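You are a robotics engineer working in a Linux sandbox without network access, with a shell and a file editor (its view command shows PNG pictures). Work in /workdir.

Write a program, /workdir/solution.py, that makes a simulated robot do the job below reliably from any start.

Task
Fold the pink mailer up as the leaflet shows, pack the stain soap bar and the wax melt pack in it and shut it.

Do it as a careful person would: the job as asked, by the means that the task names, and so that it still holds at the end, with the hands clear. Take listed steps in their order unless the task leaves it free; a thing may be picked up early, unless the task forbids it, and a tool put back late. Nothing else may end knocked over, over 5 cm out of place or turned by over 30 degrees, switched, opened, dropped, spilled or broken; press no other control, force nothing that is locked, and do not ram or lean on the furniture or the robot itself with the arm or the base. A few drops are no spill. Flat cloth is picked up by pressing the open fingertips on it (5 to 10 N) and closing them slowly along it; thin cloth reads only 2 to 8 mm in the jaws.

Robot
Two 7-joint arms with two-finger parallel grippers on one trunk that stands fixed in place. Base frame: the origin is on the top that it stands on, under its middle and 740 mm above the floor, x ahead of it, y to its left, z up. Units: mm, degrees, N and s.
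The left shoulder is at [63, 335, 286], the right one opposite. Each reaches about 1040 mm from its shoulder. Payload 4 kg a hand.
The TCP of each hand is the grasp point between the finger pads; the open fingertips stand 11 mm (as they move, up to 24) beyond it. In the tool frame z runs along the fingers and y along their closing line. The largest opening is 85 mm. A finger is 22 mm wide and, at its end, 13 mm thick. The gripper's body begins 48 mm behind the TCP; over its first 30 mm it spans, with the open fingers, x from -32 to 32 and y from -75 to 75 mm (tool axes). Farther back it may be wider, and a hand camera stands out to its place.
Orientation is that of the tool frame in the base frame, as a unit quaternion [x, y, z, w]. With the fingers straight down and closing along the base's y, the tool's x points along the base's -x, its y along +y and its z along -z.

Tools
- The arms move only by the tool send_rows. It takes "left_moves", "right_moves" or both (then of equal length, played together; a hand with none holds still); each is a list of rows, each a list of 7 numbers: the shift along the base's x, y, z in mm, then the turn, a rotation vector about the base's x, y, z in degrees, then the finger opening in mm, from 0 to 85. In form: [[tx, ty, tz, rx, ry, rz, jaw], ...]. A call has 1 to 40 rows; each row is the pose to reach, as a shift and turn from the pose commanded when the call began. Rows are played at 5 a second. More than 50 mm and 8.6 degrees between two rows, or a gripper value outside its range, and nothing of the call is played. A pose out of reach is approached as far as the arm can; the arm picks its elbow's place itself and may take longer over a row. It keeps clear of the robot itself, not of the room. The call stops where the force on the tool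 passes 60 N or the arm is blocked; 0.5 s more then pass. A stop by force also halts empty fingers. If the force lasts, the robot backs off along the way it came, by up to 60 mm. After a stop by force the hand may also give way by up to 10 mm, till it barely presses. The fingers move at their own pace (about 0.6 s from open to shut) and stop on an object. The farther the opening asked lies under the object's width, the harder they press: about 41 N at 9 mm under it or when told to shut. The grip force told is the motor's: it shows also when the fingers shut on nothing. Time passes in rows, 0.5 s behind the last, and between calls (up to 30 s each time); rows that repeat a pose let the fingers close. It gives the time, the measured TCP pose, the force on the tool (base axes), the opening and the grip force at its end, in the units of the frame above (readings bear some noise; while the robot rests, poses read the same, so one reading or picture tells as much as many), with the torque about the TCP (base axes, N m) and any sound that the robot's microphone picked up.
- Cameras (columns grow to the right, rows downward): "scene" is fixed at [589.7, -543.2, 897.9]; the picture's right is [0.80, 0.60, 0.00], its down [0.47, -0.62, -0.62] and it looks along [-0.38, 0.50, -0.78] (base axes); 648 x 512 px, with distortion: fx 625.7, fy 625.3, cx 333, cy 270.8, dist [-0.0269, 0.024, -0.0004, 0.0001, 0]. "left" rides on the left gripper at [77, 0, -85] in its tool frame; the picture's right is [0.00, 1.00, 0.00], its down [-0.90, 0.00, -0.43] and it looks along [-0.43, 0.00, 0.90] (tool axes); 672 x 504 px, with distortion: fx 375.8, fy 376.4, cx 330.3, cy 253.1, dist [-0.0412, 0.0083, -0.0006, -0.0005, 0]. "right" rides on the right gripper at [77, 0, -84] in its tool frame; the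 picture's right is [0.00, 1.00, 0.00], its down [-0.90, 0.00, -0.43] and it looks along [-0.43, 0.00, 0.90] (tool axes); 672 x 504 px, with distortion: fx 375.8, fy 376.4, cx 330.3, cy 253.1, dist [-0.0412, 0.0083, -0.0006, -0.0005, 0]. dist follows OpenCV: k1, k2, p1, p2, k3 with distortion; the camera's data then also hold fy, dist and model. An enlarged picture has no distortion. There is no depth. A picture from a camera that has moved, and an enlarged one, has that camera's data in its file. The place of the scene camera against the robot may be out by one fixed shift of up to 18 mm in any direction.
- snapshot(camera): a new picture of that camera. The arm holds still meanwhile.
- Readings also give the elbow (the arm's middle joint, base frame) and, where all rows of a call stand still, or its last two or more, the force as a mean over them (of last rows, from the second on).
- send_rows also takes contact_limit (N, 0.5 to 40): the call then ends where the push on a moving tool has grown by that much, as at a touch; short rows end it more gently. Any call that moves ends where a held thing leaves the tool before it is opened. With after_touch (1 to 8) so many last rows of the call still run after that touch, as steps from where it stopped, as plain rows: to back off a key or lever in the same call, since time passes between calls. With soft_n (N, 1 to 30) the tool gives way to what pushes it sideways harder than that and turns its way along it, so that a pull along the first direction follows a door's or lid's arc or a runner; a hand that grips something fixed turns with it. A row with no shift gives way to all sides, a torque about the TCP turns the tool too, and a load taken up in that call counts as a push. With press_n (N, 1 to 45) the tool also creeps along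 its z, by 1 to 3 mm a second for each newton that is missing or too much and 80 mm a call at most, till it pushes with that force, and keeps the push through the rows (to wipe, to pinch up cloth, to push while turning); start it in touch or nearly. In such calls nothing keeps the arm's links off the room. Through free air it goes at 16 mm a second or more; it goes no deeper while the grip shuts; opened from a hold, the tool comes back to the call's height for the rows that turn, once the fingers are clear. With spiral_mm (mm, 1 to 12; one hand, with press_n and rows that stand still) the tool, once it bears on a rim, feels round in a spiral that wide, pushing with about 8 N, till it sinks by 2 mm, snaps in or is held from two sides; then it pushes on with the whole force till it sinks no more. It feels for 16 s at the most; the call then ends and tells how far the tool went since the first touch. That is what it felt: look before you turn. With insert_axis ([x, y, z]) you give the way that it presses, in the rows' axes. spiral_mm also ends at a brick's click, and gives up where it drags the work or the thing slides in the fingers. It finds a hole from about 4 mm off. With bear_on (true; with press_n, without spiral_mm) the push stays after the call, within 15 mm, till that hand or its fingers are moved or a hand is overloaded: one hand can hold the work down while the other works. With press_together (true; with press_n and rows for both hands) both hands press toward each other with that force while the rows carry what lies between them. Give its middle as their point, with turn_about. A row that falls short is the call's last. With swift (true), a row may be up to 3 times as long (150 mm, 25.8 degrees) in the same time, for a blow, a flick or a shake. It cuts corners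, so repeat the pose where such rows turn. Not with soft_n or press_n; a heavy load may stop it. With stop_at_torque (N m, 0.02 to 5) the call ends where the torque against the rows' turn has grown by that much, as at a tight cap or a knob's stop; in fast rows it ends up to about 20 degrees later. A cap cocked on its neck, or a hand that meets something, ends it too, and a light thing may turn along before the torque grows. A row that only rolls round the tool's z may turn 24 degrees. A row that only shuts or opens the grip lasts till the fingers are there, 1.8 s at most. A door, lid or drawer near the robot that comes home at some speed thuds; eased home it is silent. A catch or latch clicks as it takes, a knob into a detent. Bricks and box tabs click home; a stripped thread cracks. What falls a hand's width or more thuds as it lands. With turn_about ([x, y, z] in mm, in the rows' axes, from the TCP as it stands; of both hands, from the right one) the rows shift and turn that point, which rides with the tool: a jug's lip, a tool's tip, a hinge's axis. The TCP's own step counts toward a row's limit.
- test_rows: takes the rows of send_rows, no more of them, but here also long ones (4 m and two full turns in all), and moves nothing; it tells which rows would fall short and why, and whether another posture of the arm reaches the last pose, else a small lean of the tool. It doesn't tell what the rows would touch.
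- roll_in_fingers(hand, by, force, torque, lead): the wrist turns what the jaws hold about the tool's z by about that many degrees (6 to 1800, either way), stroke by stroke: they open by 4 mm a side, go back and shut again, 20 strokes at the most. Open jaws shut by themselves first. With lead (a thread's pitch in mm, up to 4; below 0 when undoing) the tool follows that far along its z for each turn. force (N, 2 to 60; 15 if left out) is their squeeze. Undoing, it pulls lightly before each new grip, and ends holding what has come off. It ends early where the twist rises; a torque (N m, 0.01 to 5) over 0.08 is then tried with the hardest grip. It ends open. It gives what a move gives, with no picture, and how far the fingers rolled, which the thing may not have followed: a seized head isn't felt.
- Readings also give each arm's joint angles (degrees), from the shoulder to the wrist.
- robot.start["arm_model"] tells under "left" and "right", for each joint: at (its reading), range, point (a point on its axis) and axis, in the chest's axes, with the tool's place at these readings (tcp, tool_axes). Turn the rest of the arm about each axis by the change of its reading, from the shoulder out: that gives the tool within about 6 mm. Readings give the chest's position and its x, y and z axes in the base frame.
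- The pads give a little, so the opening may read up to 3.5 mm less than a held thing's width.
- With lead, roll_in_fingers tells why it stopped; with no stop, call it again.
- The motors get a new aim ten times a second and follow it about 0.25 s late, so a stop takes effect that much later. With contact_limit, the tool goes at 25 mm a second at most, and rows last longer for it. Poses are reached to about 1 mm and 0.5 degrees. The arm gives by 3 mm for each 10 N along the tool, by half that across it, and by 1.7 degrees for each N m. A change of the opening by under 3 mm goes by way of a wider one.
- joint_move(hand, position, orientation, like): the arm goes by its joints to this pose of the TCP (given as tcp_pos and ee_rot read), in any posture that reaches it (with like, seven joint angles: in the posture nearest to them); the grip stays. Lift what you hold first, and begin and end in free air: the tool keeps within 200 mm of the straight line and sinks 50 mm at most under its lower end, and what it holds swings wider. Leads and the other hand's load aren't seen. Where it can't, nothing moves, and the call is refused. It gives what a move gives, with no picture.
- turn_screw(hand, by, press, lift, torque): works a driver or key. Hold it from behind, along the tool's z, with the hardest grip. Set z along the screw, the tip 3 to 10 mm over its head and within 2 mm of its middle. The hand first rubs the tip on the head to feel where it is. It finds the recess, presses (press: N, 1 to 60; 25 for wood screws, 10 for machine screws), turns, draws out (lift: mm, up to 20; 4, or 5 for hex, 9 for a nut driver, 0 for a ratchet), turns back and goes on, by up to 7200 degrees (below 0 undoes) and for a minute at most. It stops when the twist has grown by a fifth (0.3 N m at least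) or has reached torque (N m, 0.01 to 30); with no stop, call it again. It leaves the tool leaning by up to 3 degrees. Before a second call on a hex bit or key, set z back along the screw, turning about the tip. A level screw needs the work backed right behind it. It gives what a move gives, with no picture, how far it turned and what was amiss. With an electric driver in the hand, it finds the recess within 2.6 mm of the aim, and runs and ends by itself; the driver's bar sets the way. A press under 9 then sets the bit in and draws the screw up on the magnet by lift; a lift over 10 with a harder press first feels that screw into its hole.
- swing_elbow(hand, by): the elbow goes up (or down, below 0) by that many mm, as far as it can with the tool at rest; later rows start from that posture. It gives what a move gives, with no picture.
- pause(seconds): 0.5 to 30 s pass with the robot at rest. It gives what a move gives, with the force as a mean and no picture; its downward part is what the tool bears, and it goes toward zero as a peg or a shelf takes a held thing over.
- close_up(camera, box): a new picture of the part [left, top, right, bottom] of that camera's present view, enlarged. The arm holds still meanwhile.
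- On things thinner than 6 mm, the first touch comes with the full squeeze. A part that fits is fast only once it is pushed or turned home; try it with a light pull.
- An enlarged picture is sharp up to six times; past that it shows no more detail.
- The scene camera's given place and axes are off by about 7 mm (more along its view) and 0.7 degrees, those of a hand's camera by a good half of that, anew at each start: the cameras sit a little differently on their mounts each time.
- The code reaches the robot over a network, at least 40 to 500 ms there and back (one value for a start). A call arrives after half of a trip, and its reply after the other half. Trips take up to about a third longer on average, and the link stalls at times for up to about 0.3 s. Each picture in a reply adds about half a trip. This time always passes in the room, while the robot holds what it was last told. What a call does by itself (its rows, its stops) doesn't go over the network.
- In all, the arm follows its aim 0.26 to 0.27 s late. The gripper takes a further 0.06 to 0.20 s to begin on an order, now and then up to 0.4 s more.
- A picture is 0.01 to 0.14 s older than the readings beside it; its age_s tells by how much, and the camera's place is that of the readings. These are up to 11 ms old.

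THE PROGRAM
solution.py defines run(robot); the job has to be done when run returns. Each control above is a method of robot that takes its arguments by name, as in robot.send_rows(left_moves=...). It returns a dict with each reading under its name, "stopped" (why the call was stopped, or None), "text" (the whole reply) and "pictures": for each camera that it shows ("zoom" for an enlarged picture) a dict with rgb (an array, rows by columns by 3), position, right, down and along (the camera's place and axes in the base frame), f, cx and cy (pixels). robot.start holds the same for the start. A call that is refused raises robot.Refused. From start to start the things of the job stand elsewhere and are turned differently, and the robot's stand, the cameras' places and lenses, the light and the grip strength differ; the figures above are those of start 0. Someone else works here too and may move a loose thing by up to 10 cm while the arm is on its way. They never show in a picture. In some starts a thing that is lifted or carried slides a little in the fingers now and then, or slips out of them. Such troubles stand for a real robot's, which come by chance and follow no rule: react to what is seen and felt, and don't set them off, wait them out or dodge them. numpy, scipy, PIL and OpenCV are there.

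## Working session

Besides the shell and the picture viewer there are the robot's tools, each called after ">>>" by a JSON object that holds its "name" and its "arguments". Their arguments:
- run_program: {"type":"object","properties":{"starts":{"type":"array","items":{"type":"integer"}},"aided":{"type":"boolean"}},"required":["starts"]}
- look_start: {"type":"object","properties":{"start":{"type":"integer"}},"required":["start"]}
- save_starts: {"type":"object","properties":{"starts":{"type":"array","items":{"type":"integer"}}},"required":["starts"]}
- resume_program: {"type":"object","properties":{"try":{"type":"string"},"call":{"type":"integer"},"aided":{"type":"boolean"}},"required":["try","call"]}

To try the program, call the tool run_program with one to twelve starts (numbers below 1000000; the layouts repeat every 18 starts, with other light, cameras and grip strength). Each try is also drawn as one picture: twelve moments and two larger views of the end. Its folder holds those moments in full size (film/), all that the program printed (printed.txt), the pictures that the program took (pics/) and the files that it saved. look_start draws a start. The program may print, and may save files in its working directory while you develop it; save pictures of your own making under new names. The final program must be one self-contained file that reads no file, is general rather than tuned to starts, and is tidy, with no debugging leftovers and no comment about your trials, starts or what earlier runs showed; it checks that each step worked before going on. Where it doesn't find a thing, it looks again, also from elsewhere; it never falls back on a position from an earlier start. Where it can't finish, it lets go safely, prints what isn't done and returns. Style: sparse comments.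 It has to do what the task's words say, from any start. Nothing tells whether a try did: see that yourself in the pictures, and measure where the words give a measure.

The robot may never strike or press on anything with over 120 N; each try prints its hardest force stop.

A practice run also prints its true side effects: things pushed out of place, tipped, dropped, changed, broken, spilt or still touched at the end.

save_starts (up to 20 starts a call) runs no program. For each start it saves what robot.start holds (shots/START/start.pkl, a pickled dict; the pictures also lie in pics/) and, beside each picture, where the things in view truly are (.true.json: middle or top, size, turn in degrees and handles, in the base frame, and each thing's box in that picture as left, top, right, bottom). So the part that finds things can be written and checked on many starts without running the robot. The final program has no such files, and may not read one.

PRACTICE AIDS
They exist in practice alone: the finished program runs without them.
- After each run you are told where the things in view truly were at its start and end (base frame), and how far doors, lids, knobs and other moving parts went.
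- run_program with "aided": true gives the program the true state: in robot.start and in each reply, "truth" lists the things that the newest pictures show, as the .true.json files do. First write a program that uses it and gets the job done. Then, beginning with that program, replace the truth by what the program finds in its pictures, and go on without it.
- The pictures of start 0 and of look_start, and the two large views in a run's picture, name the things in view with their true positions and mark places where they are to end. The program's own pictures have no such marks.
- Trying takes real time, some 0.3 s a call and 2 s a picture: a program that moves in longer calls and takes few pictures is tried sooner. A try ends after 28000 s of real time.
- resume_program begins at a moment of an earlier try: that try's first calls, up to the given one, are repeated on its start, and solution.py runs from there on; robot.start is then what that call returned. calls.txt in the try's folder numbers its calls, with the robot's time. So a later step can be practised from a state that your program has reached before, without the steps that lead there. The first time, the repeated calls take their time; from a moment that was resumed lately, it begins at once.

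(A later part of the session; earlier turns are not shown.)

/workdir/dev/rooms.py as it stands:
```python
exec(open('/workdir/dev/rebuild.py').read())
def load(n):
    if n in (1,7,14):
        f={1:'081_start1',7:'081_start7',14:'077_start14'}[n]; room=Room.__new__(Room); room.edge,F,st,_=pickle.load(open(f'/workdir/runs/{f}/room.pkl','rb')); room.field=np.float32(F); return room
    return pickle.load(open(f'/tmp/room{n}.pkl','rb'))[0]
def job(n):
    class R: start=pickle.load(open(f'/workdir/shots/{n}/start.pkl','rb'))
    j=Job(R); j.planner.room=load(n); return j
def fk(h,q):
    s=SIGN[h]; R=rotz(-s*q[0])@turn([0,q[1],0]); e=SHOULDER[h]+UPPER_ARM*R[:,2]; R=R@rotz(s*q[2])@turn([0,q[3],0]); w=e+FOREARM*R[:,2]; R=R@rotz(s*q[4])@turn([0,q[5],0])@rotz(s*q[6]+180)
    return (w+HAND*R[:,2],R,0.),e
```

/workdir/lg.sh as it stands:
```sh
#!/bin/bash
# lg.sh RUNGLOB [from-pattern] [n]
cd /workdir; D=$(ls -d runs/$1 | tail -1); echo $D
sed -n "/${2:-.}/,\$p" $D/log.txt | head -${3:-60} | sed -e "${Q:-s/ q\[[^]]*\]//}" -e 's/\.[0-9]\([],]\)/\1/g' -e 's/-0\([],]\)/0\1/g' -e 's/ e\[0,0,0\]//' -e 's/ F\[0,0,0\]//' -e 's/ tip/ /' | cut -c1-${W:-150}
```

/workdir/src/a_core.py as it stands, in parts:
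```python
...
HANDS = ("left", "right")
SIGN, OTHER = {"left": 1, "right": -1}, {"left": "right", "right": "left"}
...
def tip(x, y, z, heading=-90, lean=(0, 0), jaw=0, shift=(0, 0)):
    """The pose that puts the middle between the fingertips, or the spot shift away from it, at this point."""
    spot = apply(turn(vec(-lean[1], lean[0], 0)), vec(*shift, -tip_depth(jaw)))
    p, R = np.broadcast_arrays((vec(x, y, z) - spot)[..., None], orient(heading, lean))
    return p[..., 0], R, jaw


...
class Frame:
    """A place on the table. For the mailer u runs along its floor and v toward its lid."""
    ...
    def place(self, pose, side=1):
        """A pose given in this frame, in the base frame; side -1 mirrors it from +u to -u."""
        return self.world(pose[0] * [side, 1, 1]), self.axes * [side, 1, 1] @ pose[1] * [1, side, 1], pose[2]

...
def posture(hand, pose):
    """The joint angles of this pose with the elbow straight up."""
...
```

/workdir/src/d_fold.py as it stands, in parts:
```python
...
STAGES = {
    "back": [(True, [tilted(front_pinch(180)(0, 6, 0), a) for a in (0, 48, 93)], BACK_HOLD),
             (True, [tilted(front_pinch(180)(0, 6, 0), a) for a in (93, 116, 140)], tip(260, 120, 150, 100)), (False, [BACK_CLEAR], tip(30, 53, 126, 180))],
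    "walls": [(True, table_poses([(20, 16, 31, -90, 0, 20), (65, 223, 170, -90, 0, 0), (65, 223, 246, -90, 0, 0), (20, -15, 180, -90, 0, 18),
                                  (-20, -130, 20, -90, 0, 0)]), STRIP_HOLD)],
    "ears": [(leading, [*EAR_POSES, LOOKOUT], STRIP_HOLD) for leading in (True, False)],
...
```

```bash
cd /workdir; for s in 18 23 28 31 34 39 48; do echo "-- $s"; grep -E "SOUND|tip\[-?(8[89]|9[0-9]),-?[0-9],(6[0-9]|7[0-2]|[0-9]|1[0-9])\].*( [lr][it]=)" runs/086_start$s/log.txt | sed -e 's/ q\[[^]]*\]//' -e 's/ e\[[^]]*\]//' -e 's/\.[0-9]\([],]\)/\1/g' -e 's/ t[0-9]* / /' -e 's/#[0-9]* //' -e 's/SOUND [0-9]* heard: click, click/CLICK/' -e 's/tip//' -e 's/ F\[[^,]*,[^,]*,/ Fz/' -e 's/\] w[0-9.]*//' | tr '\n' '|' | cut -c1-620; echo; done; W=150 ./lg.sh 086_start31 "^#34[0-9]" 16 | grep -v "route\|elbow"
```

```text
-- 18
l [96,-2,69] Fz0 ri=-21 rt=21 lfe=64 lbe=64 ro=90 rfe=90 rbe=90|l [95,-1,70] Fz-0 ri=-5 rt=37 ro=79 rfe=88 rbe=88|l [95,-2,18] Fz3 ri=109 rt=71|   CLICK|l [95,-2,14] Fz19 ri=99 rt=81|l [93,-1,70] Fz25 rt=91 ri=89|l [93,-1,69] Fz34 rt=94 ri=86|r [-99,-3,69] Fz1 li=-15 lt=18 lo=88|r [-99,-1,71] Fz0 li=1 lt=36 lo=76|r [-95,0,18] Fz5 li=109 lt=71|   CLICK|r [-95,0,15] Fz25 li=100 lt=80|r [-96,3,70] Fz28 li=98 lo=90|r [-96,3,70] Fz34 lt=85 li=94|

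-- 23
l [98,-1,69] Fz0 ri=0 rt=0 lfe=65 lbe=65 ro=90 rfe=90 rbe=90 lo=1|l [97,0,70] Fz-0 ri=13 rt=17 ro=80 rfe=88 rbe=88|l [95,-1,18] Fz3 ri=110 rt=70 F=87|l [95,-1,15] Fz20 ri=102 rt=78|   CLICK|l [95,-1,12] Fz28 ri=100 rt=80|l [93,0,70] Fz26 rt=90 ri=90|l [93,0,70] Fz34 rt=94 ri=86|r [-99,-1,69] Fz-0 li=4 lt=-3 lo=89|r [-95,0,17] Fz3 li=110 lo=90 lt=70|r [-95,0,16] Fz26 li=104 lt=76|   CLICK|r [-95,-1,12] Fz27 li=99 lt=81|r [-95,0,70] Fz28 li=97|r [-95,0,70] Fz33 lt=86 li=94|

-- 28
l [98,-1,70] Fz1 ri=2 rt=-2 lfe=65 ro=90 lbe=63 rfe=90 rbe=90 lo=1|l [97,0,71] Fz0 ri=15 rt=16 ro=80 rbe=88|l [95,-2,18] Fz3 ri=110 rt=70|   CLICK|l [95,-2,17] Fz23 ri=100 rt=80|l [93,1,70] Fz25 rt=88 ri=91|l [93,1,69] Fz32 rt=94 ri=86|r [-88,0,16] Fz0 li=74 lo=88 lt=84|r [-95,-1,17] Fz2 li=110 lt=70|   CLICK|r [-95,-1,15] Fz33 li=100 lt=81|

-- 31
l [96,-2,69] Fz1 ri=-16 rt=17 lfe=66 lbe=65 ro=90 rfe=90 rbe=90 lo=1|l [95,-2,69] Fz1 ri=-3 rt=35 ro=79 rfe=88 rbe=88|l [92,-2,18] Fz5 ri=96 rt=76|l [92,-2,15] Fz24 ri=97|l [95,-3,6] Fz15 ri=110 rt=70 F=88|l [94,-2,7] Fz-0 ri=104 rt=75 B=90|   CLICK|l [93,0,70] Fz27 rt=91 ri=90|l [93,0,70] Fz34 rt=94 ri=86|r [-97,0,69] Fz-0 li=-9 lt=10 lo=90|r [-97,1,70] Fz0 li=5 lt=29 lo=79|l [96,0,70] Fz2 lt=51 lbe=90 lfe=91|r [-95,1,17] Fz2 li=110 lo=90|   CLICK|r [-95,1,16] Fz24 li=100 lt=80|r [-97,1,70] Fz34 li=98|

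-- 34
l [95,-2,70] Fz1 ri=-19 rt=19 lfe=66 lbe=64 ro=90 rfe=90 rbe=90|l [94,-2,70] Fz0 ri=-5 rt=36 ro=80 rfe=88 rbe=88|   CLICK|l [95,-2,17] Fz24 ri=100 rt=80|l [95,-2,70] Fz25 rt=84 ri=96 ro=90|l [95,-2,70] Fz34 rt=88 ri=91|r [-98,-3,69] Fz-0 lt=-3 lo=90|r [-98,-2,69] Fz0 li=15 lt=18 lo=79|r [-95,0,18] Fz0 li=110 lo=90 lt=70|r [-95,0,16] Fz24 li=106 lt=74|r [-95,-1,10] Fz24 li=103 lt=77|   CLICK|r [-95,-1,70] Fz29 lt=83 li=96|r [-95,-1,70] Fz34 lt=86 li=93|

-- 39
l [96,-1,69] Fz1 ri=-18 rt=17 ro=90 rfe=90 rbe=90|l [94,-1,70] Fz-0 ri=-2 rt=34 ro=80 rfe=88 rbe=88|l [95,-2,19] Fz5 ri=108 rt=72 lbe=70|l [95,-2,19] Fz30 ri=106 rt=74|   CLICK|l [95,-2,18] Fz38 ri=99 rt=81|l [96,-2,9] Fz-0 ri=98|l [92,2,70] Fz26 rt=93 ri=87|r [-98,-2,69] Fz1 li=-4 lt=5 lo=90|r [-98,-1,70] Fz-0 li=10 lt=24 lo=78|r [-95,0,18] Fz6 li=110 lt=70|r [-95,0,18] Fz30 li=108 lt=72|   CLICK|r [-95,-1,14] Fz33 li=100 lt=80|r [-92,1,70] Fz25 lt=87 li=93|r [-92,1,69] Fz33 lt=93 li=87|

-- 48
l [97,-1,69] Fz2 ri=2 rt=-2 ro=90 lfe=62 lbe=63 rfe=90 rbe=90 lo=1|l [94,-1,70] Fz0 ri=13 rt=15 ro=82 rfe=88|l [95,0,18] Fz2 ri=110 ro=90 rt=70 B=89|   CLICK|l [95,-1,16] Fz23 ri=100 rt=81 F=87|l [92,0,70] Fz28 rt=89 ri=91|l [92,0,69] Fz34 rt=94 ri=86|r [-99,-1,70] Fz0 li=16 lt=19 lo=77|r [-95,1,18] Fz2 li=109 lo=90 lt=71|r [-95,1,16] Fz27 li=101 lt=79|   CLICK|r [-95,0,13] Fz31 lt=81|r [-95,1,8] Fz0 li=99|r [-97,1,70] Fz34 li=97|   SOUND 505 heard: thud, thud|

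runs/086_start31
#340 t619 r [-136,0,56] e[-2,0,1] F[-4,0,3] w2.7 li=2 lt=36 lo=53
#341 t621 r [-97,0,69] F[-1,-2,0] w3.3 li=-9 lt=10 lo=90
#342 t622 r [-97,1,70] w25.0 li=5 lt=29 lo=79
#343 t625 r [-212,1,135] e[1,0,0] w55.2 li=15 lt=36
#344 t627 l [40,6,36] e[0,0,-14] w0.1 
#345 t629 l [94,3,79] e[-1,2,0] w0.1 lo=42
#346 t630 l [95,1,70] e[-1,0,7] F[1,4,22] w0.1 
#347 t632 l [95,1,70] e[-1,0,7] F[0,3,24] w0.1 
#348 t633 l [95,1,70] e[0,-2,0] F[0,0,24] w0.1 
  == #351 pink [297,-41,89] q0.74 s0.7 err[-22,0] -0.2 tilt0 lo=65 lt=36/36 li=19/15
#352 t636 r [-236,0,59] w55.2 
#353 t639 r [-101,-1,71] F[-1,0,0] w55.2 lt=52 li=29 lo=73
#354 t643 r [-84,1,52] e[19,0,32] w46.2 li=70 lt=49 lo=82 lbe=95 lfe=97
    ['stopped in row 13 (right hand): the force on the tool passed its limit at 61 N (the readings are from after the stop); the commanded pose is now
LETGO 354 the right hand was stopped (stopped in row 13 (right hand): the force on the tool passed its limit a ['second_side', 'lock_side', 'roll_side
```

```bash
cd /workdir; sed -n '/^class Thing/,$p' src/b_see.py
```

```text
class Thing:
    """Hinged panels on the table. Its state is x, y, yaw and then the angle of each panel but the first.

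    A panel is (name, parent, a point of its hinge, the hinge's axis, its outline when all lie flat).
    """

    def __init__(self, name, colour, panels, thickness):
        self.name, self.colour, self.panels, self.thickness = name, colour, panels, thickness
        self.index = {panel[0]: k + 2 for k, panel in enumerate(panels)}
        self.state = np.zeros(len(panels) + 2)
        points, outward, owner = [], [], []
        for k, panel in enumerate(panels):
            corners = vec(*np.transpose(panel[4]), 0)
            way = np.sign(cv2.contourArea(np.float32(panel[4]), True))
            for a, b in zip(corners, np.roll(corners, -1, 0)):
                shares = np.linspace(0, 1, int(norm(b - a) / 7) + 2)[:-1]
                points += [a + (b - a) * t for t in shares]
                outward += [np.cross(b - a, UP) * way / norm(b - a) * (t > 0) for t in shares]
                owner += [k] * len(shares)
        self.points, self.outward, self.owner = np.array(points), np.array(outward), np.array(owner)

    @property
    def frame(self):
        return Frame(*self.state[:3])

    def __getitem__(self, panel):
        return self.state[self.index[panel]]

    def per_panel(self, values, base):
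        """A copy of base with new values for the panels whose names end in the given words."""
        base = np.array(base, float)
        for (words, value), (name, k) in product(values.items(), self.index.items()):
            if name.endswith(words):
                base[k] = value
        return base

    def placed(self, states):
        """The rotation and the shift of each panel."""
        placed = {self.panels[0][0]: (rotz(states[..., 2]), vec(states[..., 0], states[..., 1], self.thickness / 2))}
        for name, parent, point, axis, _ in self.panels[1:]:
            R0, t0 = placed[parent]
            R = R0 @ turn(states[..., self.index[name], None] * vec(*axis, 0))
            placed[name] = R, t0 + apply(R0 - R, vec(*point, 0))
        return np.stack([R for R, _ in placed.values()], -3), np.stack([t for _, t in placed.values()], -2)

    def outline(self, states, eye=None, which=slice(None), out=0):
        """Points along the panels' edges, on the faces toward the eye."""
        R, t = self.placed(states)
        if eye is not None:
            t = t + R[..., 2] * self.thickness / 2 * np.sign(((eye - t) * R[..., 2]).sum(-1))[..., None]
        return apply(R[..., self.owner[which], :, :], (self.points + out * self.outward)[which]) + t[..., self.owner[which], :]

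    def balls(self, state=None):
        edge = self.outline(self.state if state is None else state)
        middles = np.array([edge[self.owner == k].mean(0) for k in range(len(self.panels))])[self.owner]
        return thinned((middles + (edge - middles) * np.linspace(1, 0, 5)[:, None, None], np.array(5.0)))

    def paint(self, pixels, size, which=slice(None)):
        mask = np.zeros(size[::-1], np.uint8)
        for polygon in np.split(np.int32(pixels * 8), np.flatnonzero(np.diff(self.owner[which])) + 1):
            cv2.fillPoly(mask, [polygon], 1, shift=3)
        return mask


def mailer_panels():
    def across(half, near, far, *middle):
        side = [(half, near), (half, far), *middle]
        return side + [(-u, v) for u, v in side[::-1]]

    def along(*side):
        return [*side, *[(u, -v) for u, v in side[::-1]]]

    ear = [(94.6, 62), (149, 62), (149, 102), (125, 116), (94.6, 117.5)]
    wing = [(87.5, 124), (110, 135), (125, 151), (140, 170), (140, 211), (87.5, 229)]
    panels = [("floor", None, None, None, across(98, -59, 59)),
              ("front", "floor", (0, -59), (-1, 0), across(94.6, -59, -121, (10, -121), (6, -113))),
              ("back", "floor", (0, 59), (1, 0), across(94.6, 59, 121)),
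              ("lid", "back", (0, 121), (1, 0), across(87.5, 121, 236)),
              ("flap", "lid", (0, 236), (1, 0), across(82, 236, 275, (76, 288), (64, 293)))]
    for hand, s in SIGN.items():
        for name, parent, u, outline in (
                ("front ear", "front", 94.6, [(u, -v) for u, v in ear]), ("back ear", "back", 94.6, ear), ("wing", "lid", 87.5, wing),
                ("outer", "floor", 98, along((98, 60), (161, 60))), ("top", hand + " outer", 161, along((161, 58), (168, 58))),
                ("inner", hand + " top", 168, along((168, 56), (228, 53)))):
            panels.append((f"{hand} {name}", parent, (s * u, 0), (0, -s), [(s * u, v) for u, v in outline]))
    return panels


def block(name, colour, length, width, height):
    a, b = length / 2, width / 2
    panels = [("floor", None, None, None, [(a, b), (-a, b), (-a, -b), (a, -b)])]
    for s in (1, -1):
        panels += [(f"{s} side", "floor", (0, s * b), (s, 0), [(a, s * b), (a, s * (b + height)), (-a, s * (b + height)), (-a, s * b)]),
                   (f"{s} end", "floor", (s * a, 0), (0, -s), [(s * a, b), (s * (a + height), b), (s * (a + height), -b), (s * a, -b)])]
    thing = Thing(name, colour, panels, 0)
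    thing.state[3:] = 90
    return thing


class Eyes:
    """Fits things to pictures."""

    def __init__(self):
        self.mounts = np.zeros((3, 6))

    def mount(self, picture):
        return self.mounts[CAMERAS.index(picture.camera)]

    def spot(self, thing, pictures):
        """Puts a thing that lies flat where the pictures, laid on the table, show it best."""
        y, x = np.meshgrid(np.arange(-900, 900, 5.0), np.arange(-300, 1000, 5.0))
        points = thing.outline(np.r_[0, 0, 0, thing.state[3:]])
        votes, reach = np.zeros(x.shape, np.float32), int(norm(points).max() / 5) + 1
        for picture in pictures:
            pixels = picture.project(vec(x, y, points[:, 2].max() * 0.7), self.mount(picture))[0]
            votes += np.nan_to_num(np.where(pixels[..., 0] > 0, 0.3, 0) + np.sign(sample(picture.field(thing.colour), pixels)))
        found = []
        for yaw in range(0, 360, 5):
            mask = thing.paint((points @ rotz(yaw).T)[:, 1::-1] / 5 + reach, (2 * reach + 1,) * 2)
            _, score, _, at = cv2.minMaxLoc(cv2.filter2D(np.clip(votes, -1, 2), -1, np.float32(mask) / mask.sum(), borderType=0))
            found.append((score, x[at[::-1]], y[at[::-1]], yaw))
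        thing.state[:3] = max(found)[1:]

    def match(self, thing, pictures, doubt, *other_states):
        """Shifts and folds the thing till it covers what has its colour."""
        expected, corners, views = thing.state.copy(), ~thing.outward.any(1) | (np.arange(len(thing.owner)) % 5 == 0), []
        for picture in pictures:
            votes = np.nan_to_num(np.sign(picture.field(thing.colour)))
            patch = (4 * np.clip(norm(picture.position - thing.frame.origin), 200, 700) / picture.lens[0, 0]) ** 2
            views.append((picture, cv2.resize(votes, None, fx=0.25, fy=0.25, interpolation=cv2.INTER_AREA) * patch / 150))

        def cost(states):
            costs, points = np.log1p(((states - expected) / (doubt + 1e-6)) ** 2).sum(-1), thing.outline(states, which=corners)
            for picture, votes in views:
                for k, pixels in enumerate(picture.project(points, self.mount(picture))[0]):
                    costs[k] -= np.vdot(votes, thing.paint((pixels - 1.5) / 4, votes.shape[::-1], corners))
            return costs

        thing.state = search(cost, [expected, *other_states], 2 * doubt, 9, 14 + 4 * np.count_nonzero(doubt))[0]

    def edges(self, thing, picture, reach):
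        """For the thing's outline in this picture: its points, their normals, their pixels per mm, and how far out an edge is."""
        mount, field = self.mount(picture), picture.field(thing.colour)
        pixels, depth = picture.project(thing.outline(thing.state, picture.position), mount)
        along = np.roll(pixels, -1, 0) - np.roll(pixels, 1, 0)
        normals = along[:, ::-1] * [1, -1]
        normals *= np.sign((normals * (picture.project(thing.outline(thing.state, picture.position, out=1), mount)[0] - pixels)).sum(1))[:, None]
        normals /= norm(normals)[:, None] + 1e-9
        beside = pixels[:, None] + normals[:, None] * np.array([2, 4, 7])[:, None]
        bare = sample(np.float32(thing.paint(pixels, picture.size)), beside).max(1) < 0.5
        shown = np.isfinite(sample(field, pixels[:, None] + normals[:, None] * np.array([-4, 0, 4])[:, None])).all(1)
        which = np.flatnonzero(bare & shown & thing.outward.any(1) & (depth > 60))
        if not len(which):
            return None
        scale, steps = picture.lens[0, 0] / depth[which], np.arange(-40, 41)
        profile = sample(field, pixels[which, None] + normals[which, None] * steps[:, None])
        inside, outside = profile > 0, profile <= 0
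        crossing = inside[:, :-5] & inside[:, 2:-3] & outside[:, 3:-2] & outside[:, 4:-1]
        with np.errstate(divide="ignore", invalid="ignore"):
            offsets = np.where(crossing, steps[2:-3] + profile[:, 2:-3] / (profile[:, 2:-3] - profile[:, 3:-2]), np.inf)
        offset = offsets[np.arange(len(which)), np.abs(offsets).argmin(1)]
        return which, normals[which], scale, np.where(np.abs(offset) < reach * scale + 2, offset, np.inf)

    def refine(self, thing, pictures, doubt, calibrate=False):
        """Draws the outline onto the edges. Gives the share of it that lies on an edge, and the doubt left in each value."""
        count = len(thing.state)
        expected, doubt = np.r_[thing.state, 0 * self.mounts.ravel()], np.r_[doubt, calibrate * MOUNT_ERROR.ravel()]
        free, left = np.flatnonzero(doubt), doubt.copy()
        for reach in (22, 16, 11) * calibrate + (12, 8, 5, 4, 3, 3):
            values = np.r_[thing.state, self.mounts.ravel()]
            nudged = values + np.r_[[0 * values], 0.05 * np.eye(len(values))[free]]
            normal, pull, hits = np.diag(doubt[free] ** -2.0), (expected - values)[free] / doubt[free] ** 2, [[False]]
            for picture in pictures:
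                edges = self.edges(thing, picture, reach)
                if edges:
                    which, normals, scale, offset = edges
                    mounts = nudged[:, count:].reshape(-1, 3, 6)[:, CAMERAS.index(picture.camera)]
                    pixels = picture.project(thing.outline(nudged[:, :count], picture.position, which), mounts)[0]
                    slope = ((pixels[1:] - pixels[0]) * normals).sum(-1) / 0.05
                    weight = 1 / (1 + (offset / (reach * scale / 3 + 0.7)) ** 2) / (6 + 3 * scale ** 2)
                    normal += slope * weight @ slope.T
                    pull += slope @ (weight * np.nan_to_num(offset, posinf=0))
                    hits.append(np.isfinite(offset))
            values[free] += np.linalg.solve(normal, pull)
            thing.state, self.mounts = values[:count], values[count:].reshape(3, 6)
        left[free] = np.sqrt(np.linalg.inv(normal).diagonal())
        return np.concatenate(hits).mean(), left[:count]
```

```bash
cd /workdir; W=150 ./lg.sh 086_start37 "## raise_back" 42 | grep -v "route\|elbow"; W=190 Q="s/XX//" ./lg.sh 086_start43 "## first_side" 200 | tail -32 | head -16; grep -c . runs/086_start43/log.txt; grep "######\|LETGO" runs/086_start43/log.txt
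```

```text
runs/086_start37
###### raise_back [] 142
#143 t307 l [-212,8,150] w0.0 
#144 t310 r [-31,-73,16] w70.5 
#145 t313 r [-33,-59,12] e[0,-1,2] F[0,-1,7] w3.4 F=89
  == #148 pink [186,-60,223] q0.94 s0.6 err[-2,1] -0.2 tilt0 F=89/89
#149 t318 l [-422,-73,167] w0.0 
#150 t319 l [-451,-98,170] w0.0 
#151 t326 r [-34,-59,10] w3.4 rfe=3
  == #154 pink [301,189,113] q0.98 s0.7 err[-1,0] -0.4 tilt0 
#155 t331 r [-33,-69,23] w85.1 F=57
#156 t332 r [-33,-69,113] w85.1 
  == #159 pink [292,185,113] q0.97 s0.7 err[0,0] -0.2 tilt0 F=57/57
#160 t336 r [-33,-69,138] w85.1 
#162 t341 r [-124,-38,154] F[-1,0,0] w0.0 
#163 t342 r [-153,-24,163] F[-1,0,1] w0.0 
#164 t344 l [30,-74,15] e[0,0,-1] w69.8 
#165 t347 l [30,-59,12] e[0,0,2] F[0,-1,7] w2.9 F=90
  == #168 pink [293,186,112] q0.97 s0.5 err[0,0] 0.2 tilt0 F=90/90
#169 t358 r [-58,94,15] F[1,0,0] w0.0 
#170 t360 r [-58,94,6] e[0,0,8] F[-4,2,20] w0.0 
#171 t361 r [-58,94,6] e[0,0,8] F[-5,3,21] w0.0 
#172 t363 r [-58,94,6] e[3,-2,0] F[0,0,20] w0.0 
#173 t366 l [23,-19,128] e[0,-2,5] F[1,-3,15] w2.9 F=-1 B=92
#174 t368 r [-17,63,17] e[0,3,-11] w0.0 
#175 t370 r [-40,120,41] e[0,0,1] w0.0 
#176 t374 r [-40,120,146] e[0,0,1] w0.0 
#178 t378 r [-70,181,150] e[0,1,0] w0.0 
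#179 t386 l [30,-59,11] e[1,0,1] F[0,0,6] w2.9 F=90 B=9
  == #182 pink [291,186,113] q0.96 s0.7 err[0,0] 0.3 tilt0 B=9/8
###### raise_back [] 182
#183 t390 r [-146,129,123] F[0,1,1] w0.0 L=-2
#185 t393 r [-56,95,15] w0.0 
#186 t395 r [-56,95,7] e[0,0,9] F[-3,3,20] w0.0 B=-0 L=0
#187 t397 r [-56,95,7] e[0,0,9] F[-4,3,21] w0.0 
#188 t398 r [-56,95,7] e[2,-2,0] F[0,0,21] w0.0 
#189 t402 l [20,22,128] e[2,1,5] F[4,3,14] w2.9 F=-2 B=92 lo=2
  == #434 pink [298,-271,105] q0.43 s2.5 err[-23,11] 3.8 tilt16 rfe=93/89 rbe=82 ro=73/88 rt=85/59 ri=89/91
#435 t816 l [66,1,279] w26.1 q[41,46,-61,58,-141,-94,79] lbe=48 lfe=46 lo=3 B=82 F=80 L=-1 ri=64
#436 t819 l [36,0,278] w0.2 q[50,45,-44,50,-150,-94,10] 
  == #439 pink [301,-243,101] q0.90 s0.6 err[-6,1] -0.3 tilt2 rfe=84 rbe=86 ro=44 rt=30 ri=57/64
LETGO 439 a side sprang open ['first_side', 'lock_side', 'require']
#440 t822 l [36,0,278] w0.2 q[50,45,-44,50,-150,-94,10] 
#441 t824 l [36,-1,317] e[0,-1,0] w0.2 q[52,45,-44,42,-150,-101,12] rbe=80
#442 t825 r [-130,-1,57] F[-1,0,2] w58.9 q[-2,24,20,134,-32,32,-29] lbe=44 lfe=42 B=75 F=72 rbe=73 rfe=71
#443 t826 r [-135,0,101] e[1,0,0] w58.9 q[1,18,25,131,-24,42,-37] lbe=53 lfe=53 B=73
  == #446 pink [300,-238,102] q0.93 s0.4 err[0,0] -0.0 tilt0 F=72/72 B=72/73 ro=48
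###### first_side ['left'] 446
   route l False spare 25 -9 66 rows 38 top 341 cpu 1.0
LETGO 446 there was no free way for the left hand ['first_side', 'travel', 'travel', 'require']
#447 t829 l [36,-1,317] w0.2 q[52,45,-44,42,-150,-101,12] 
#448 t831 l [36,-1,358] F[-1,0,0] w0.2 q[56,46,-43,30,-148,-110,15] rbe=71
#449 t832 r [-136,0,107] w78.8 q[1,18,25,131,-24,42,-36] 
409
###### clear stain soap bar 80
###### clear wax melt pack 97
###### raise_front [] 97
###### raise_back [] 191
###### square_walls [] 215
###### turn_ears ['left'] 271
###### turn_ears ['right'] 319
###### first_side ['left'] 340
LETGO 439 a side sprang open ['first_side', 'lock_side', 'require']
###### first_side ['left'] 446
LETGO 446 there was no free way for the left hand ['first_side', 'travel', 'travel', 'require']
###### first_side ['left'] 453
LETGO 453 there was no free way for the left hand ['first_side', 'travel', 'travel', 'require']
LETGO 460 there was no free way for the left hand ['fold', 'fold', 'fold', 'logged', 'first_side', 'travel', 'travel', 'require']
```

```bash
cd /workdir; W=165 Q="s/XX//" ./lg.sh 086_start43 "## first_side" 100 | sed -e 's/ t[0-9]* / /' -e 's/ w0\.[0-9]//' | grep -v "^#3[56][0-9].* r " | head -84
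```

```text
runs/086_start43
###### first_side ['left'] 340
#341 l [181,1,86] e[8,2,-20] q[61,33,11,102,-23,44,-39] 
#342 r [-52,-73,92] F[0,1,0] w70.2 q[-5,22,-10,123,4,36,72] 
#343 r [-26,-73,14] e[1,0,-2] F[1,0,0] w70.2 q[3,34,-8,129,14,19,71] 
#344 r [-27,-59,10] e[0,-1,0] F[0,-1,2] w3.0 q[3,32,-8,131,15,18,71] F=90
  == #347 pink [305,-260,94] q0.92 s0.6 err[2,2] 0.2 tilt0 F=91/90
#348 r [-28,-59,10] e[-1,0,0] F[-1,0,3] w3.1 q[6,32,-9,130,17,19,73] 
  == #351 pink [305,-246,102] q0.70 s0.6 err[3,2] 0.1 tilt0 
  == #354 pink [305,-245,102] q0.74 s0.6 err[3,2] 0.1 tilt0 
#355 l [182,0,14] e[-3,0,0] q[62,38,8,112,-29,28,-42] 
#356 l [183,1,3] e[-2,0,9] F[5,0,21] q[61,40,6,113,-30,25,-42] 
#357 l [183,1,3] e[-1,0,9] F[9,2,35] q[61,40,6,113,-30,25,-42] 
#358 l [183,1,3] e[-6,-1,0] F[1,1,36] q[61,39,6,114,-31,23,-41] 
  == #363 pink [306,-246,103] q0.70 s0.6 err[2,1] 0.3 tilt0 F=71/73
  == #366 pink [306,-246,103] q0.70 s0.6 err[2,1] 0.3 tilt0 F=71/73
  == #371 pink [305,-246,103] q0.71 s0.5 err[2,1] 0.3 tilt0 
  == #374 pink [305,-246,103] q0.71 s0.5 err[2,1] 0.3 tilt0 
#375 r [-43,1,15] e[0,1,0] q[-5,33,-2,130,-17,29,32] 
#376 r [-43,0,4] e[0,0,9] F[-1,3,28] q[-5,35,-3,131,-18,26,33] 
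#377 r [-42,0,4] e[0,0,9] F[0,4,34] q[-6,35,-3,131,-18,26,34] 
#378 r [-42,0,4] e[-3,-2,0] F[-8,3,34] q[-5,35,-3,132,-18,25,33] 
#379 l [184,2,28] e[7,3,-18] q[63,36,9,112,-28,30,-44] 
#380 l [194,-23,120] e[1,0,0] F[0,1,0] q[58,28,12,106,-25,48,-44] 
  == #383 pink [301,-246,101] q0.71 s0.7 err[3,6] -1.5 tilt0 
  == #386 pink [300,-246,101] q0.70 s0.7 err[3,6] -1.6 tilt0 
#387 l [250,-1,12] e[0,0,-1] q[53,36,-6,117,2,28,19] 
#388 l [240,-2,0] e[4,-2,3] F[7,-1,7] q[54,39,-6,115,2,28,18] 
#389 l [238,-2,17] e[8,-2,-1] F[14,-3,1] q[54,37,-6,113,2,32,18] ri=8 rt=7
#390 l [219,-2,48] e[6,-3,3] F[12,-2,12] q[54,35,-6,109,2,38,17] ri=44
#391 l [246,-1,58] e[0,-1,0] F[0,0,1] q[53,31,-6,114,1,36,20] ri=17 rt=-0
#392 l [249,1,3] e[1,1,0] q[54,38,-6,117,2,27,19] 
#393 l [177,1,26] e[2,-1,0] F[2,0,1] q[57,40,-6,102,1,39,16] ri=85 rt=12
#394 l [228,1,90] q[53,29,-7,109,1,43,18] ri=40 rt=1
#395 l [184,1,12] e[0,-1,0] F[0,0,1] w70.3 q[74,42,18,106,-21,35,-55] 
#396 l [168,2,7] e[-1,0,1] F[-2,0,0] w3.2 q[75,43,18,104,-21,36,-56] ri=80 rt=9
#397 l [125,1,71] e[1,-2,-1] F[0,-2,-1] w3.2 q[68,32,9,113,-29,21,-47] ri=6 rt=-4 ro=70 rbe=79 rfe=80 F=66 B=64
#398 l [124,3,72] e[1,0,0] F[1,0,0] w10.4 q[67,32,9,112,-29,21,-46] ri=16 rt=-2 ro=66 rbe=77 rfe=78
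#399 l [119,2,59] e[0,-1,0] F[1,0,0] w10.4 q[66,34,8,112,-30,20,-45] ri=14
#400 l [119,2,59] e[0,-1,0] w3.3 q[66,34,8,112,-30,20,-46] ri=2 ro=70 rbe=79 rfe=80
#401 l [162,2,7] e[1,-1,0] F[0,0,3] w4.5 q[75,43,18,102,-21,37,-56] ri=17 rt=70 ro=5 rbe=67 rfe=67
#402 l [161,2,8] e[2,-1,2] F[4,1,6] w3.7 q[78,62,23,66,-13,82,-68] ri=22 rt=94 ro=3
#403 l [163,2,9] e[0,0,1] F[0,-1,1] w4.0 q[76,43,19,103,-22,38,-56] rt=65
#404 l [136,2,56] e[0,-1,0] F[2,-2,1] w3.1 q[78,41,22,95,-19,48,-60] ri=6 rt=31 ro=54 rbe=69 rfe=70
#405 r [-35,-5,96] e[2,2,-11] q[-3,20,0,126,-13,46,27] rt=42 ro=41 rbe=67 rfe=67
  == #408 pink [305,-262,102] q0.66 s0.7 err[-4,1] 0.6 tilt2 ro=35/40 rt=45/42 ri=10/6
  == #411 pink [306,-262,102] q0.67 s0.7 err[-5,1] 0.5 tilt2 ro=36/40 rt=40/42 ri=14/7
#412 r [-109,-20,94] e[0,0,-1] F[1,0,0] w84.9 q[2,21,23,129,-27,39,-37] 
#413 r [-110,-2,83] e[0,-1,0] w84.9 q[0,21,22,133,-28,36,-33] 
#414 r [-110,-1,56] e[0,-1,2] F[-1,0,9] w39.5 q[-2,24,20,134,-31,33,-29] ro=39 lfe=66 lbe=67 rbe=80 rfe=79 lo=2
  == #417 pink [305,-265,102] q0.92 s0.5 err[-7,2] 0.7 tilt2 F=90 B=87
#418 l [98,3,69] e[2,-1,0] F[5,0,1] w3.1 q[78,45,22,82,-18,56,-63] ri=-0 rt=1 ro=90 rbe=90 rfe=90 lo=0
#419 l [96,3,70] F[1,0,-1] w25.0 q[78,45,22,82,-18,56,-63] ri=13 rt=18 lbe=68 ro=81
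#420 l [212,4,134] F[0,0,-1] w55.1 q[60,19,10,122,-36,29,-32] lfe=68 ri=21 rt=25 F=88 B=89
#421 l [210,3,59] w55.1 q[0,56,-64,136,-52,-25,5] ro=41
#422 l [76,1,70] F[1,0,0] w55.1 q[22,49,-47,114,-79,-10,21] rt=38 ri=33 ro=90
#423 l [84,6,17] F[1,0,2] w32.1 q[41,62,-52,79,-129,-63,68] ri=66 rt=89 lfe=72 lbe=73
#424 l [95,6,18] e[-1,0,1] F[-2,1,1] w9.4 q[40,61,-51,82,-130,-62,68] ri=110 rt=70 lfe=74 lbe=75
#425 l [95,6,18] e[-1,0,10] F[1,1,18] w9.4 q[40,61,-51,82,-129,-62,68] 
#426 l [95,6,18] e[-1,0,15] F[5,2,28] w9.4 q[40,61,-51,82,-129,-62,68] 
#427 l [97,4,9] F[-1,0,0] w26.4 q[40,62,-51,82,-129,-60,67] ri=105
#428 l [75,4,85] e[1,0,0] w26.4 q[39,56,-55,79,-133,-68,70] rt=59 ri=91 ro=88 lbe=60 lfe=60 lo=15
  == #431 pink [301,-252,102] q0.45 s1.8 err[-6,4] 1.2 tilt16 rfe=90/89 rbe=87 ro=87/88 rt=94/59 ri=88/91
  == #434 pink [298,-271,105] q0.43 s2.5 err[-23,11] 3.8 tilt16 rfe=93/89 rbe=82 ro=73/88 rt=85/59 ri=89/91
#435 l [66,1,279] w26.1 q[41,46,-61,58,-141,-94,79] lbe=48 lfe=46 lo=3 B=82 F=80 L=-1 ri=64
#436 l [36,0,278] q[50,45,-44,50,-150,-94,10] 
  == #439 pink [301,-243,101] q0.90 s0.6 err[-6,1] -0.3 tilt2 rfe=84 rbe=86 ro=44 rt=30 ri=57/64
LETGO 439 a side sprang open ['first_side', 'lock_side', 'require']
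#440 l [36,0,278] q[50,45,-44,50,-150,-94,10] 
#441 l [36,-1,317] e[0,-1,0] q[52,45,-44,42,-150,-101,12] rbe=80
#442 r [-130,-1,57] F[-1,0,2] w58.9 q[-2,24,20,134,-32,32,-29] lbe=44 lfe=42 B=75 F=72 rbe=73 rfe=71
#443 r [-135,0,101] e[1,0,0] w58.9 q[1,18,25,131,-24,42,-37] lbe=53 lfe=53 B=73
  == #446 pink [300,-238,102] q0.93 s0.4 err[0,0] -0.0 tilt0 F=72/72 B=72/73 ro=48
###### first_side ['left'] 446
   route l False spare 25 -9 66 rows 38 top 341 cpu 1.0
LETGO 446 there was no free way for the left hand ['first_side', 'travel', 'travel', 'require']
#447 l [36,-1,317] q[52,45,-44,42,-150,-101,12] 
#448 l [36,-1,358] F[-1,0,0] q[56,46,-43,30,-148,-110,15] rbe=71
#449 r [-136,0,107] w78.8 q[1,18,25,131,-24,42,-36] 
#450 r [-144,0,146] w78.8 q[2,12,27,127,-18,49,-42] 
  == #453 pink [300,-237,102] q0.92 s0.4 err[0,0] 0.1 tilt0 F=73/72 B=72/73 ro=49
###### first_side ['left'] 453
   route l False spare 14 -11 66 rows 37 top 382 cpu 1.0
LETGO 453 there was no free way for the left hand ['first_side', 'travel', 'travel', 'require']
```

```bash
cd /workdir; cat > /tmp/t.py <<'E'
exec(open('/workdir/dev/lib.py').read())
def of(u,z,jaw,lean=0): return tip(u,0,z,-90,(lean,-lean/4),jaw,(jaw/2,0))
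P=[tip(215,0,135,-90,(20,-5),55),of(240,120,55,20),of(235,44,55,35),of(170,42,55,35),of(101,55,55,35),of(100.5,55,50,20),of(100.5,52,46)]
for st in ((300,0,90),(305,-246,103),(346,-306,147),(297,210,80)):
    for h in HANDS:
        print(st,h,[tuple(posture(h,Frame(*st).place(p,SIGN[h]))[[4,5]].round().astype(int).tolist()) for p in P])
print()
for st in ((300,0,90),):
  for step,stages in STAGES.items():
    print(step,[sorted([tuple(posture('left',Frame(*st).place(p,1))[[4,5]].round().astype(int).tolist()) for p in poses+[hold]],key=lambda x:x[1])[:2] for _,poses,hold in stages])
E
python3 /tmp/t.py; grep -h " q\[" runs/086_start{18,23,28,31,34,39,48}/log.txt | sed 's/.* q\[//; s/\].*//' | awk -F, '{a=$5<0?-$5:$5; if(a>m)m=a; if($6<n)n=$6; b=$3<0?-$3:$3; if(b>k)k=b} END{print "max|q5|",m,"min q6",n,"max|q3|",k}'; ls runs/086_start43/fit_38*
```

```text
(300, 0, 90) left [(-29, 44), (-30, 43), (-51, 42), (-64, 39), (-72, 38), (-52, 26), (0, 29)]
(300, 0, 90) right [(-29, 44), (-30, 43), (-51, 42), (-64, 39), (-72, 38), (-52, 26), (0, 29)]
(305, -246, 103) left [(-31, 26), (-32, 25), (-122, 32), (-119, 27), (-103, 22), (-28, 23), (0, 52)]
(305, -246, 103) right [(-11, 64), (-11, 63), (-16, 69), (-20, 62), (-25, 58), (-23, 41), (0, 20)]
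(346, -306, 147) left [(24, 34), (24, 33), (99, 26), (97, 22), (82, 18), (19, 31), (0, 65)]
(346, -306, 147) right [(-2, 85), (-2, 84), (-3, 100), (-5, 88), (-6, 80), (-5, 60), (0, 29)]
(297, 210, 80) left [(-13, 61), (-13, 59), (-19, 64), (-24, 57), (-31, 53), (-28, 38), (0, 19)]
(297, 210, 80) right [(-34, 27), (-36, 26), (-113, 34), (-113, 30), (-102, 25), (-35, 22), (0, 47)]

back [[(-43, -31), (0, 31)], [(21, 36), (44, 38)], [(132, 31), (0, 44)]]
walls [[(-34, 17), (57, 23)]]
ears [[(-4, 13), (-34, 17)], [(-4, 13), (-34, 17)]]
sides [[(-5, 12), (0, 14)], [(0, 19), (-25, 19)], [(-5, 12), (0, 14)], [(0, 19), (-71, 39)]]
wings [[(-25, 38), (-21, 46)], [(-25, 38), (-21, 46)]]
flap [[(-18, 50), (-16, 58)]]
tuck [[(-32, 16), (21, 22)], [(-9, 21), (-37, 67)], [(-52, 10), (13, 36)]]
max|q5| 126 min q6 -23 max|q3| 72
runs/086_start43/fit_383_pink.jpg
runs/086_start43/fit_386_pink.jpg
```

View /workdir/runs/086_start43/fit_386_pink.jpg

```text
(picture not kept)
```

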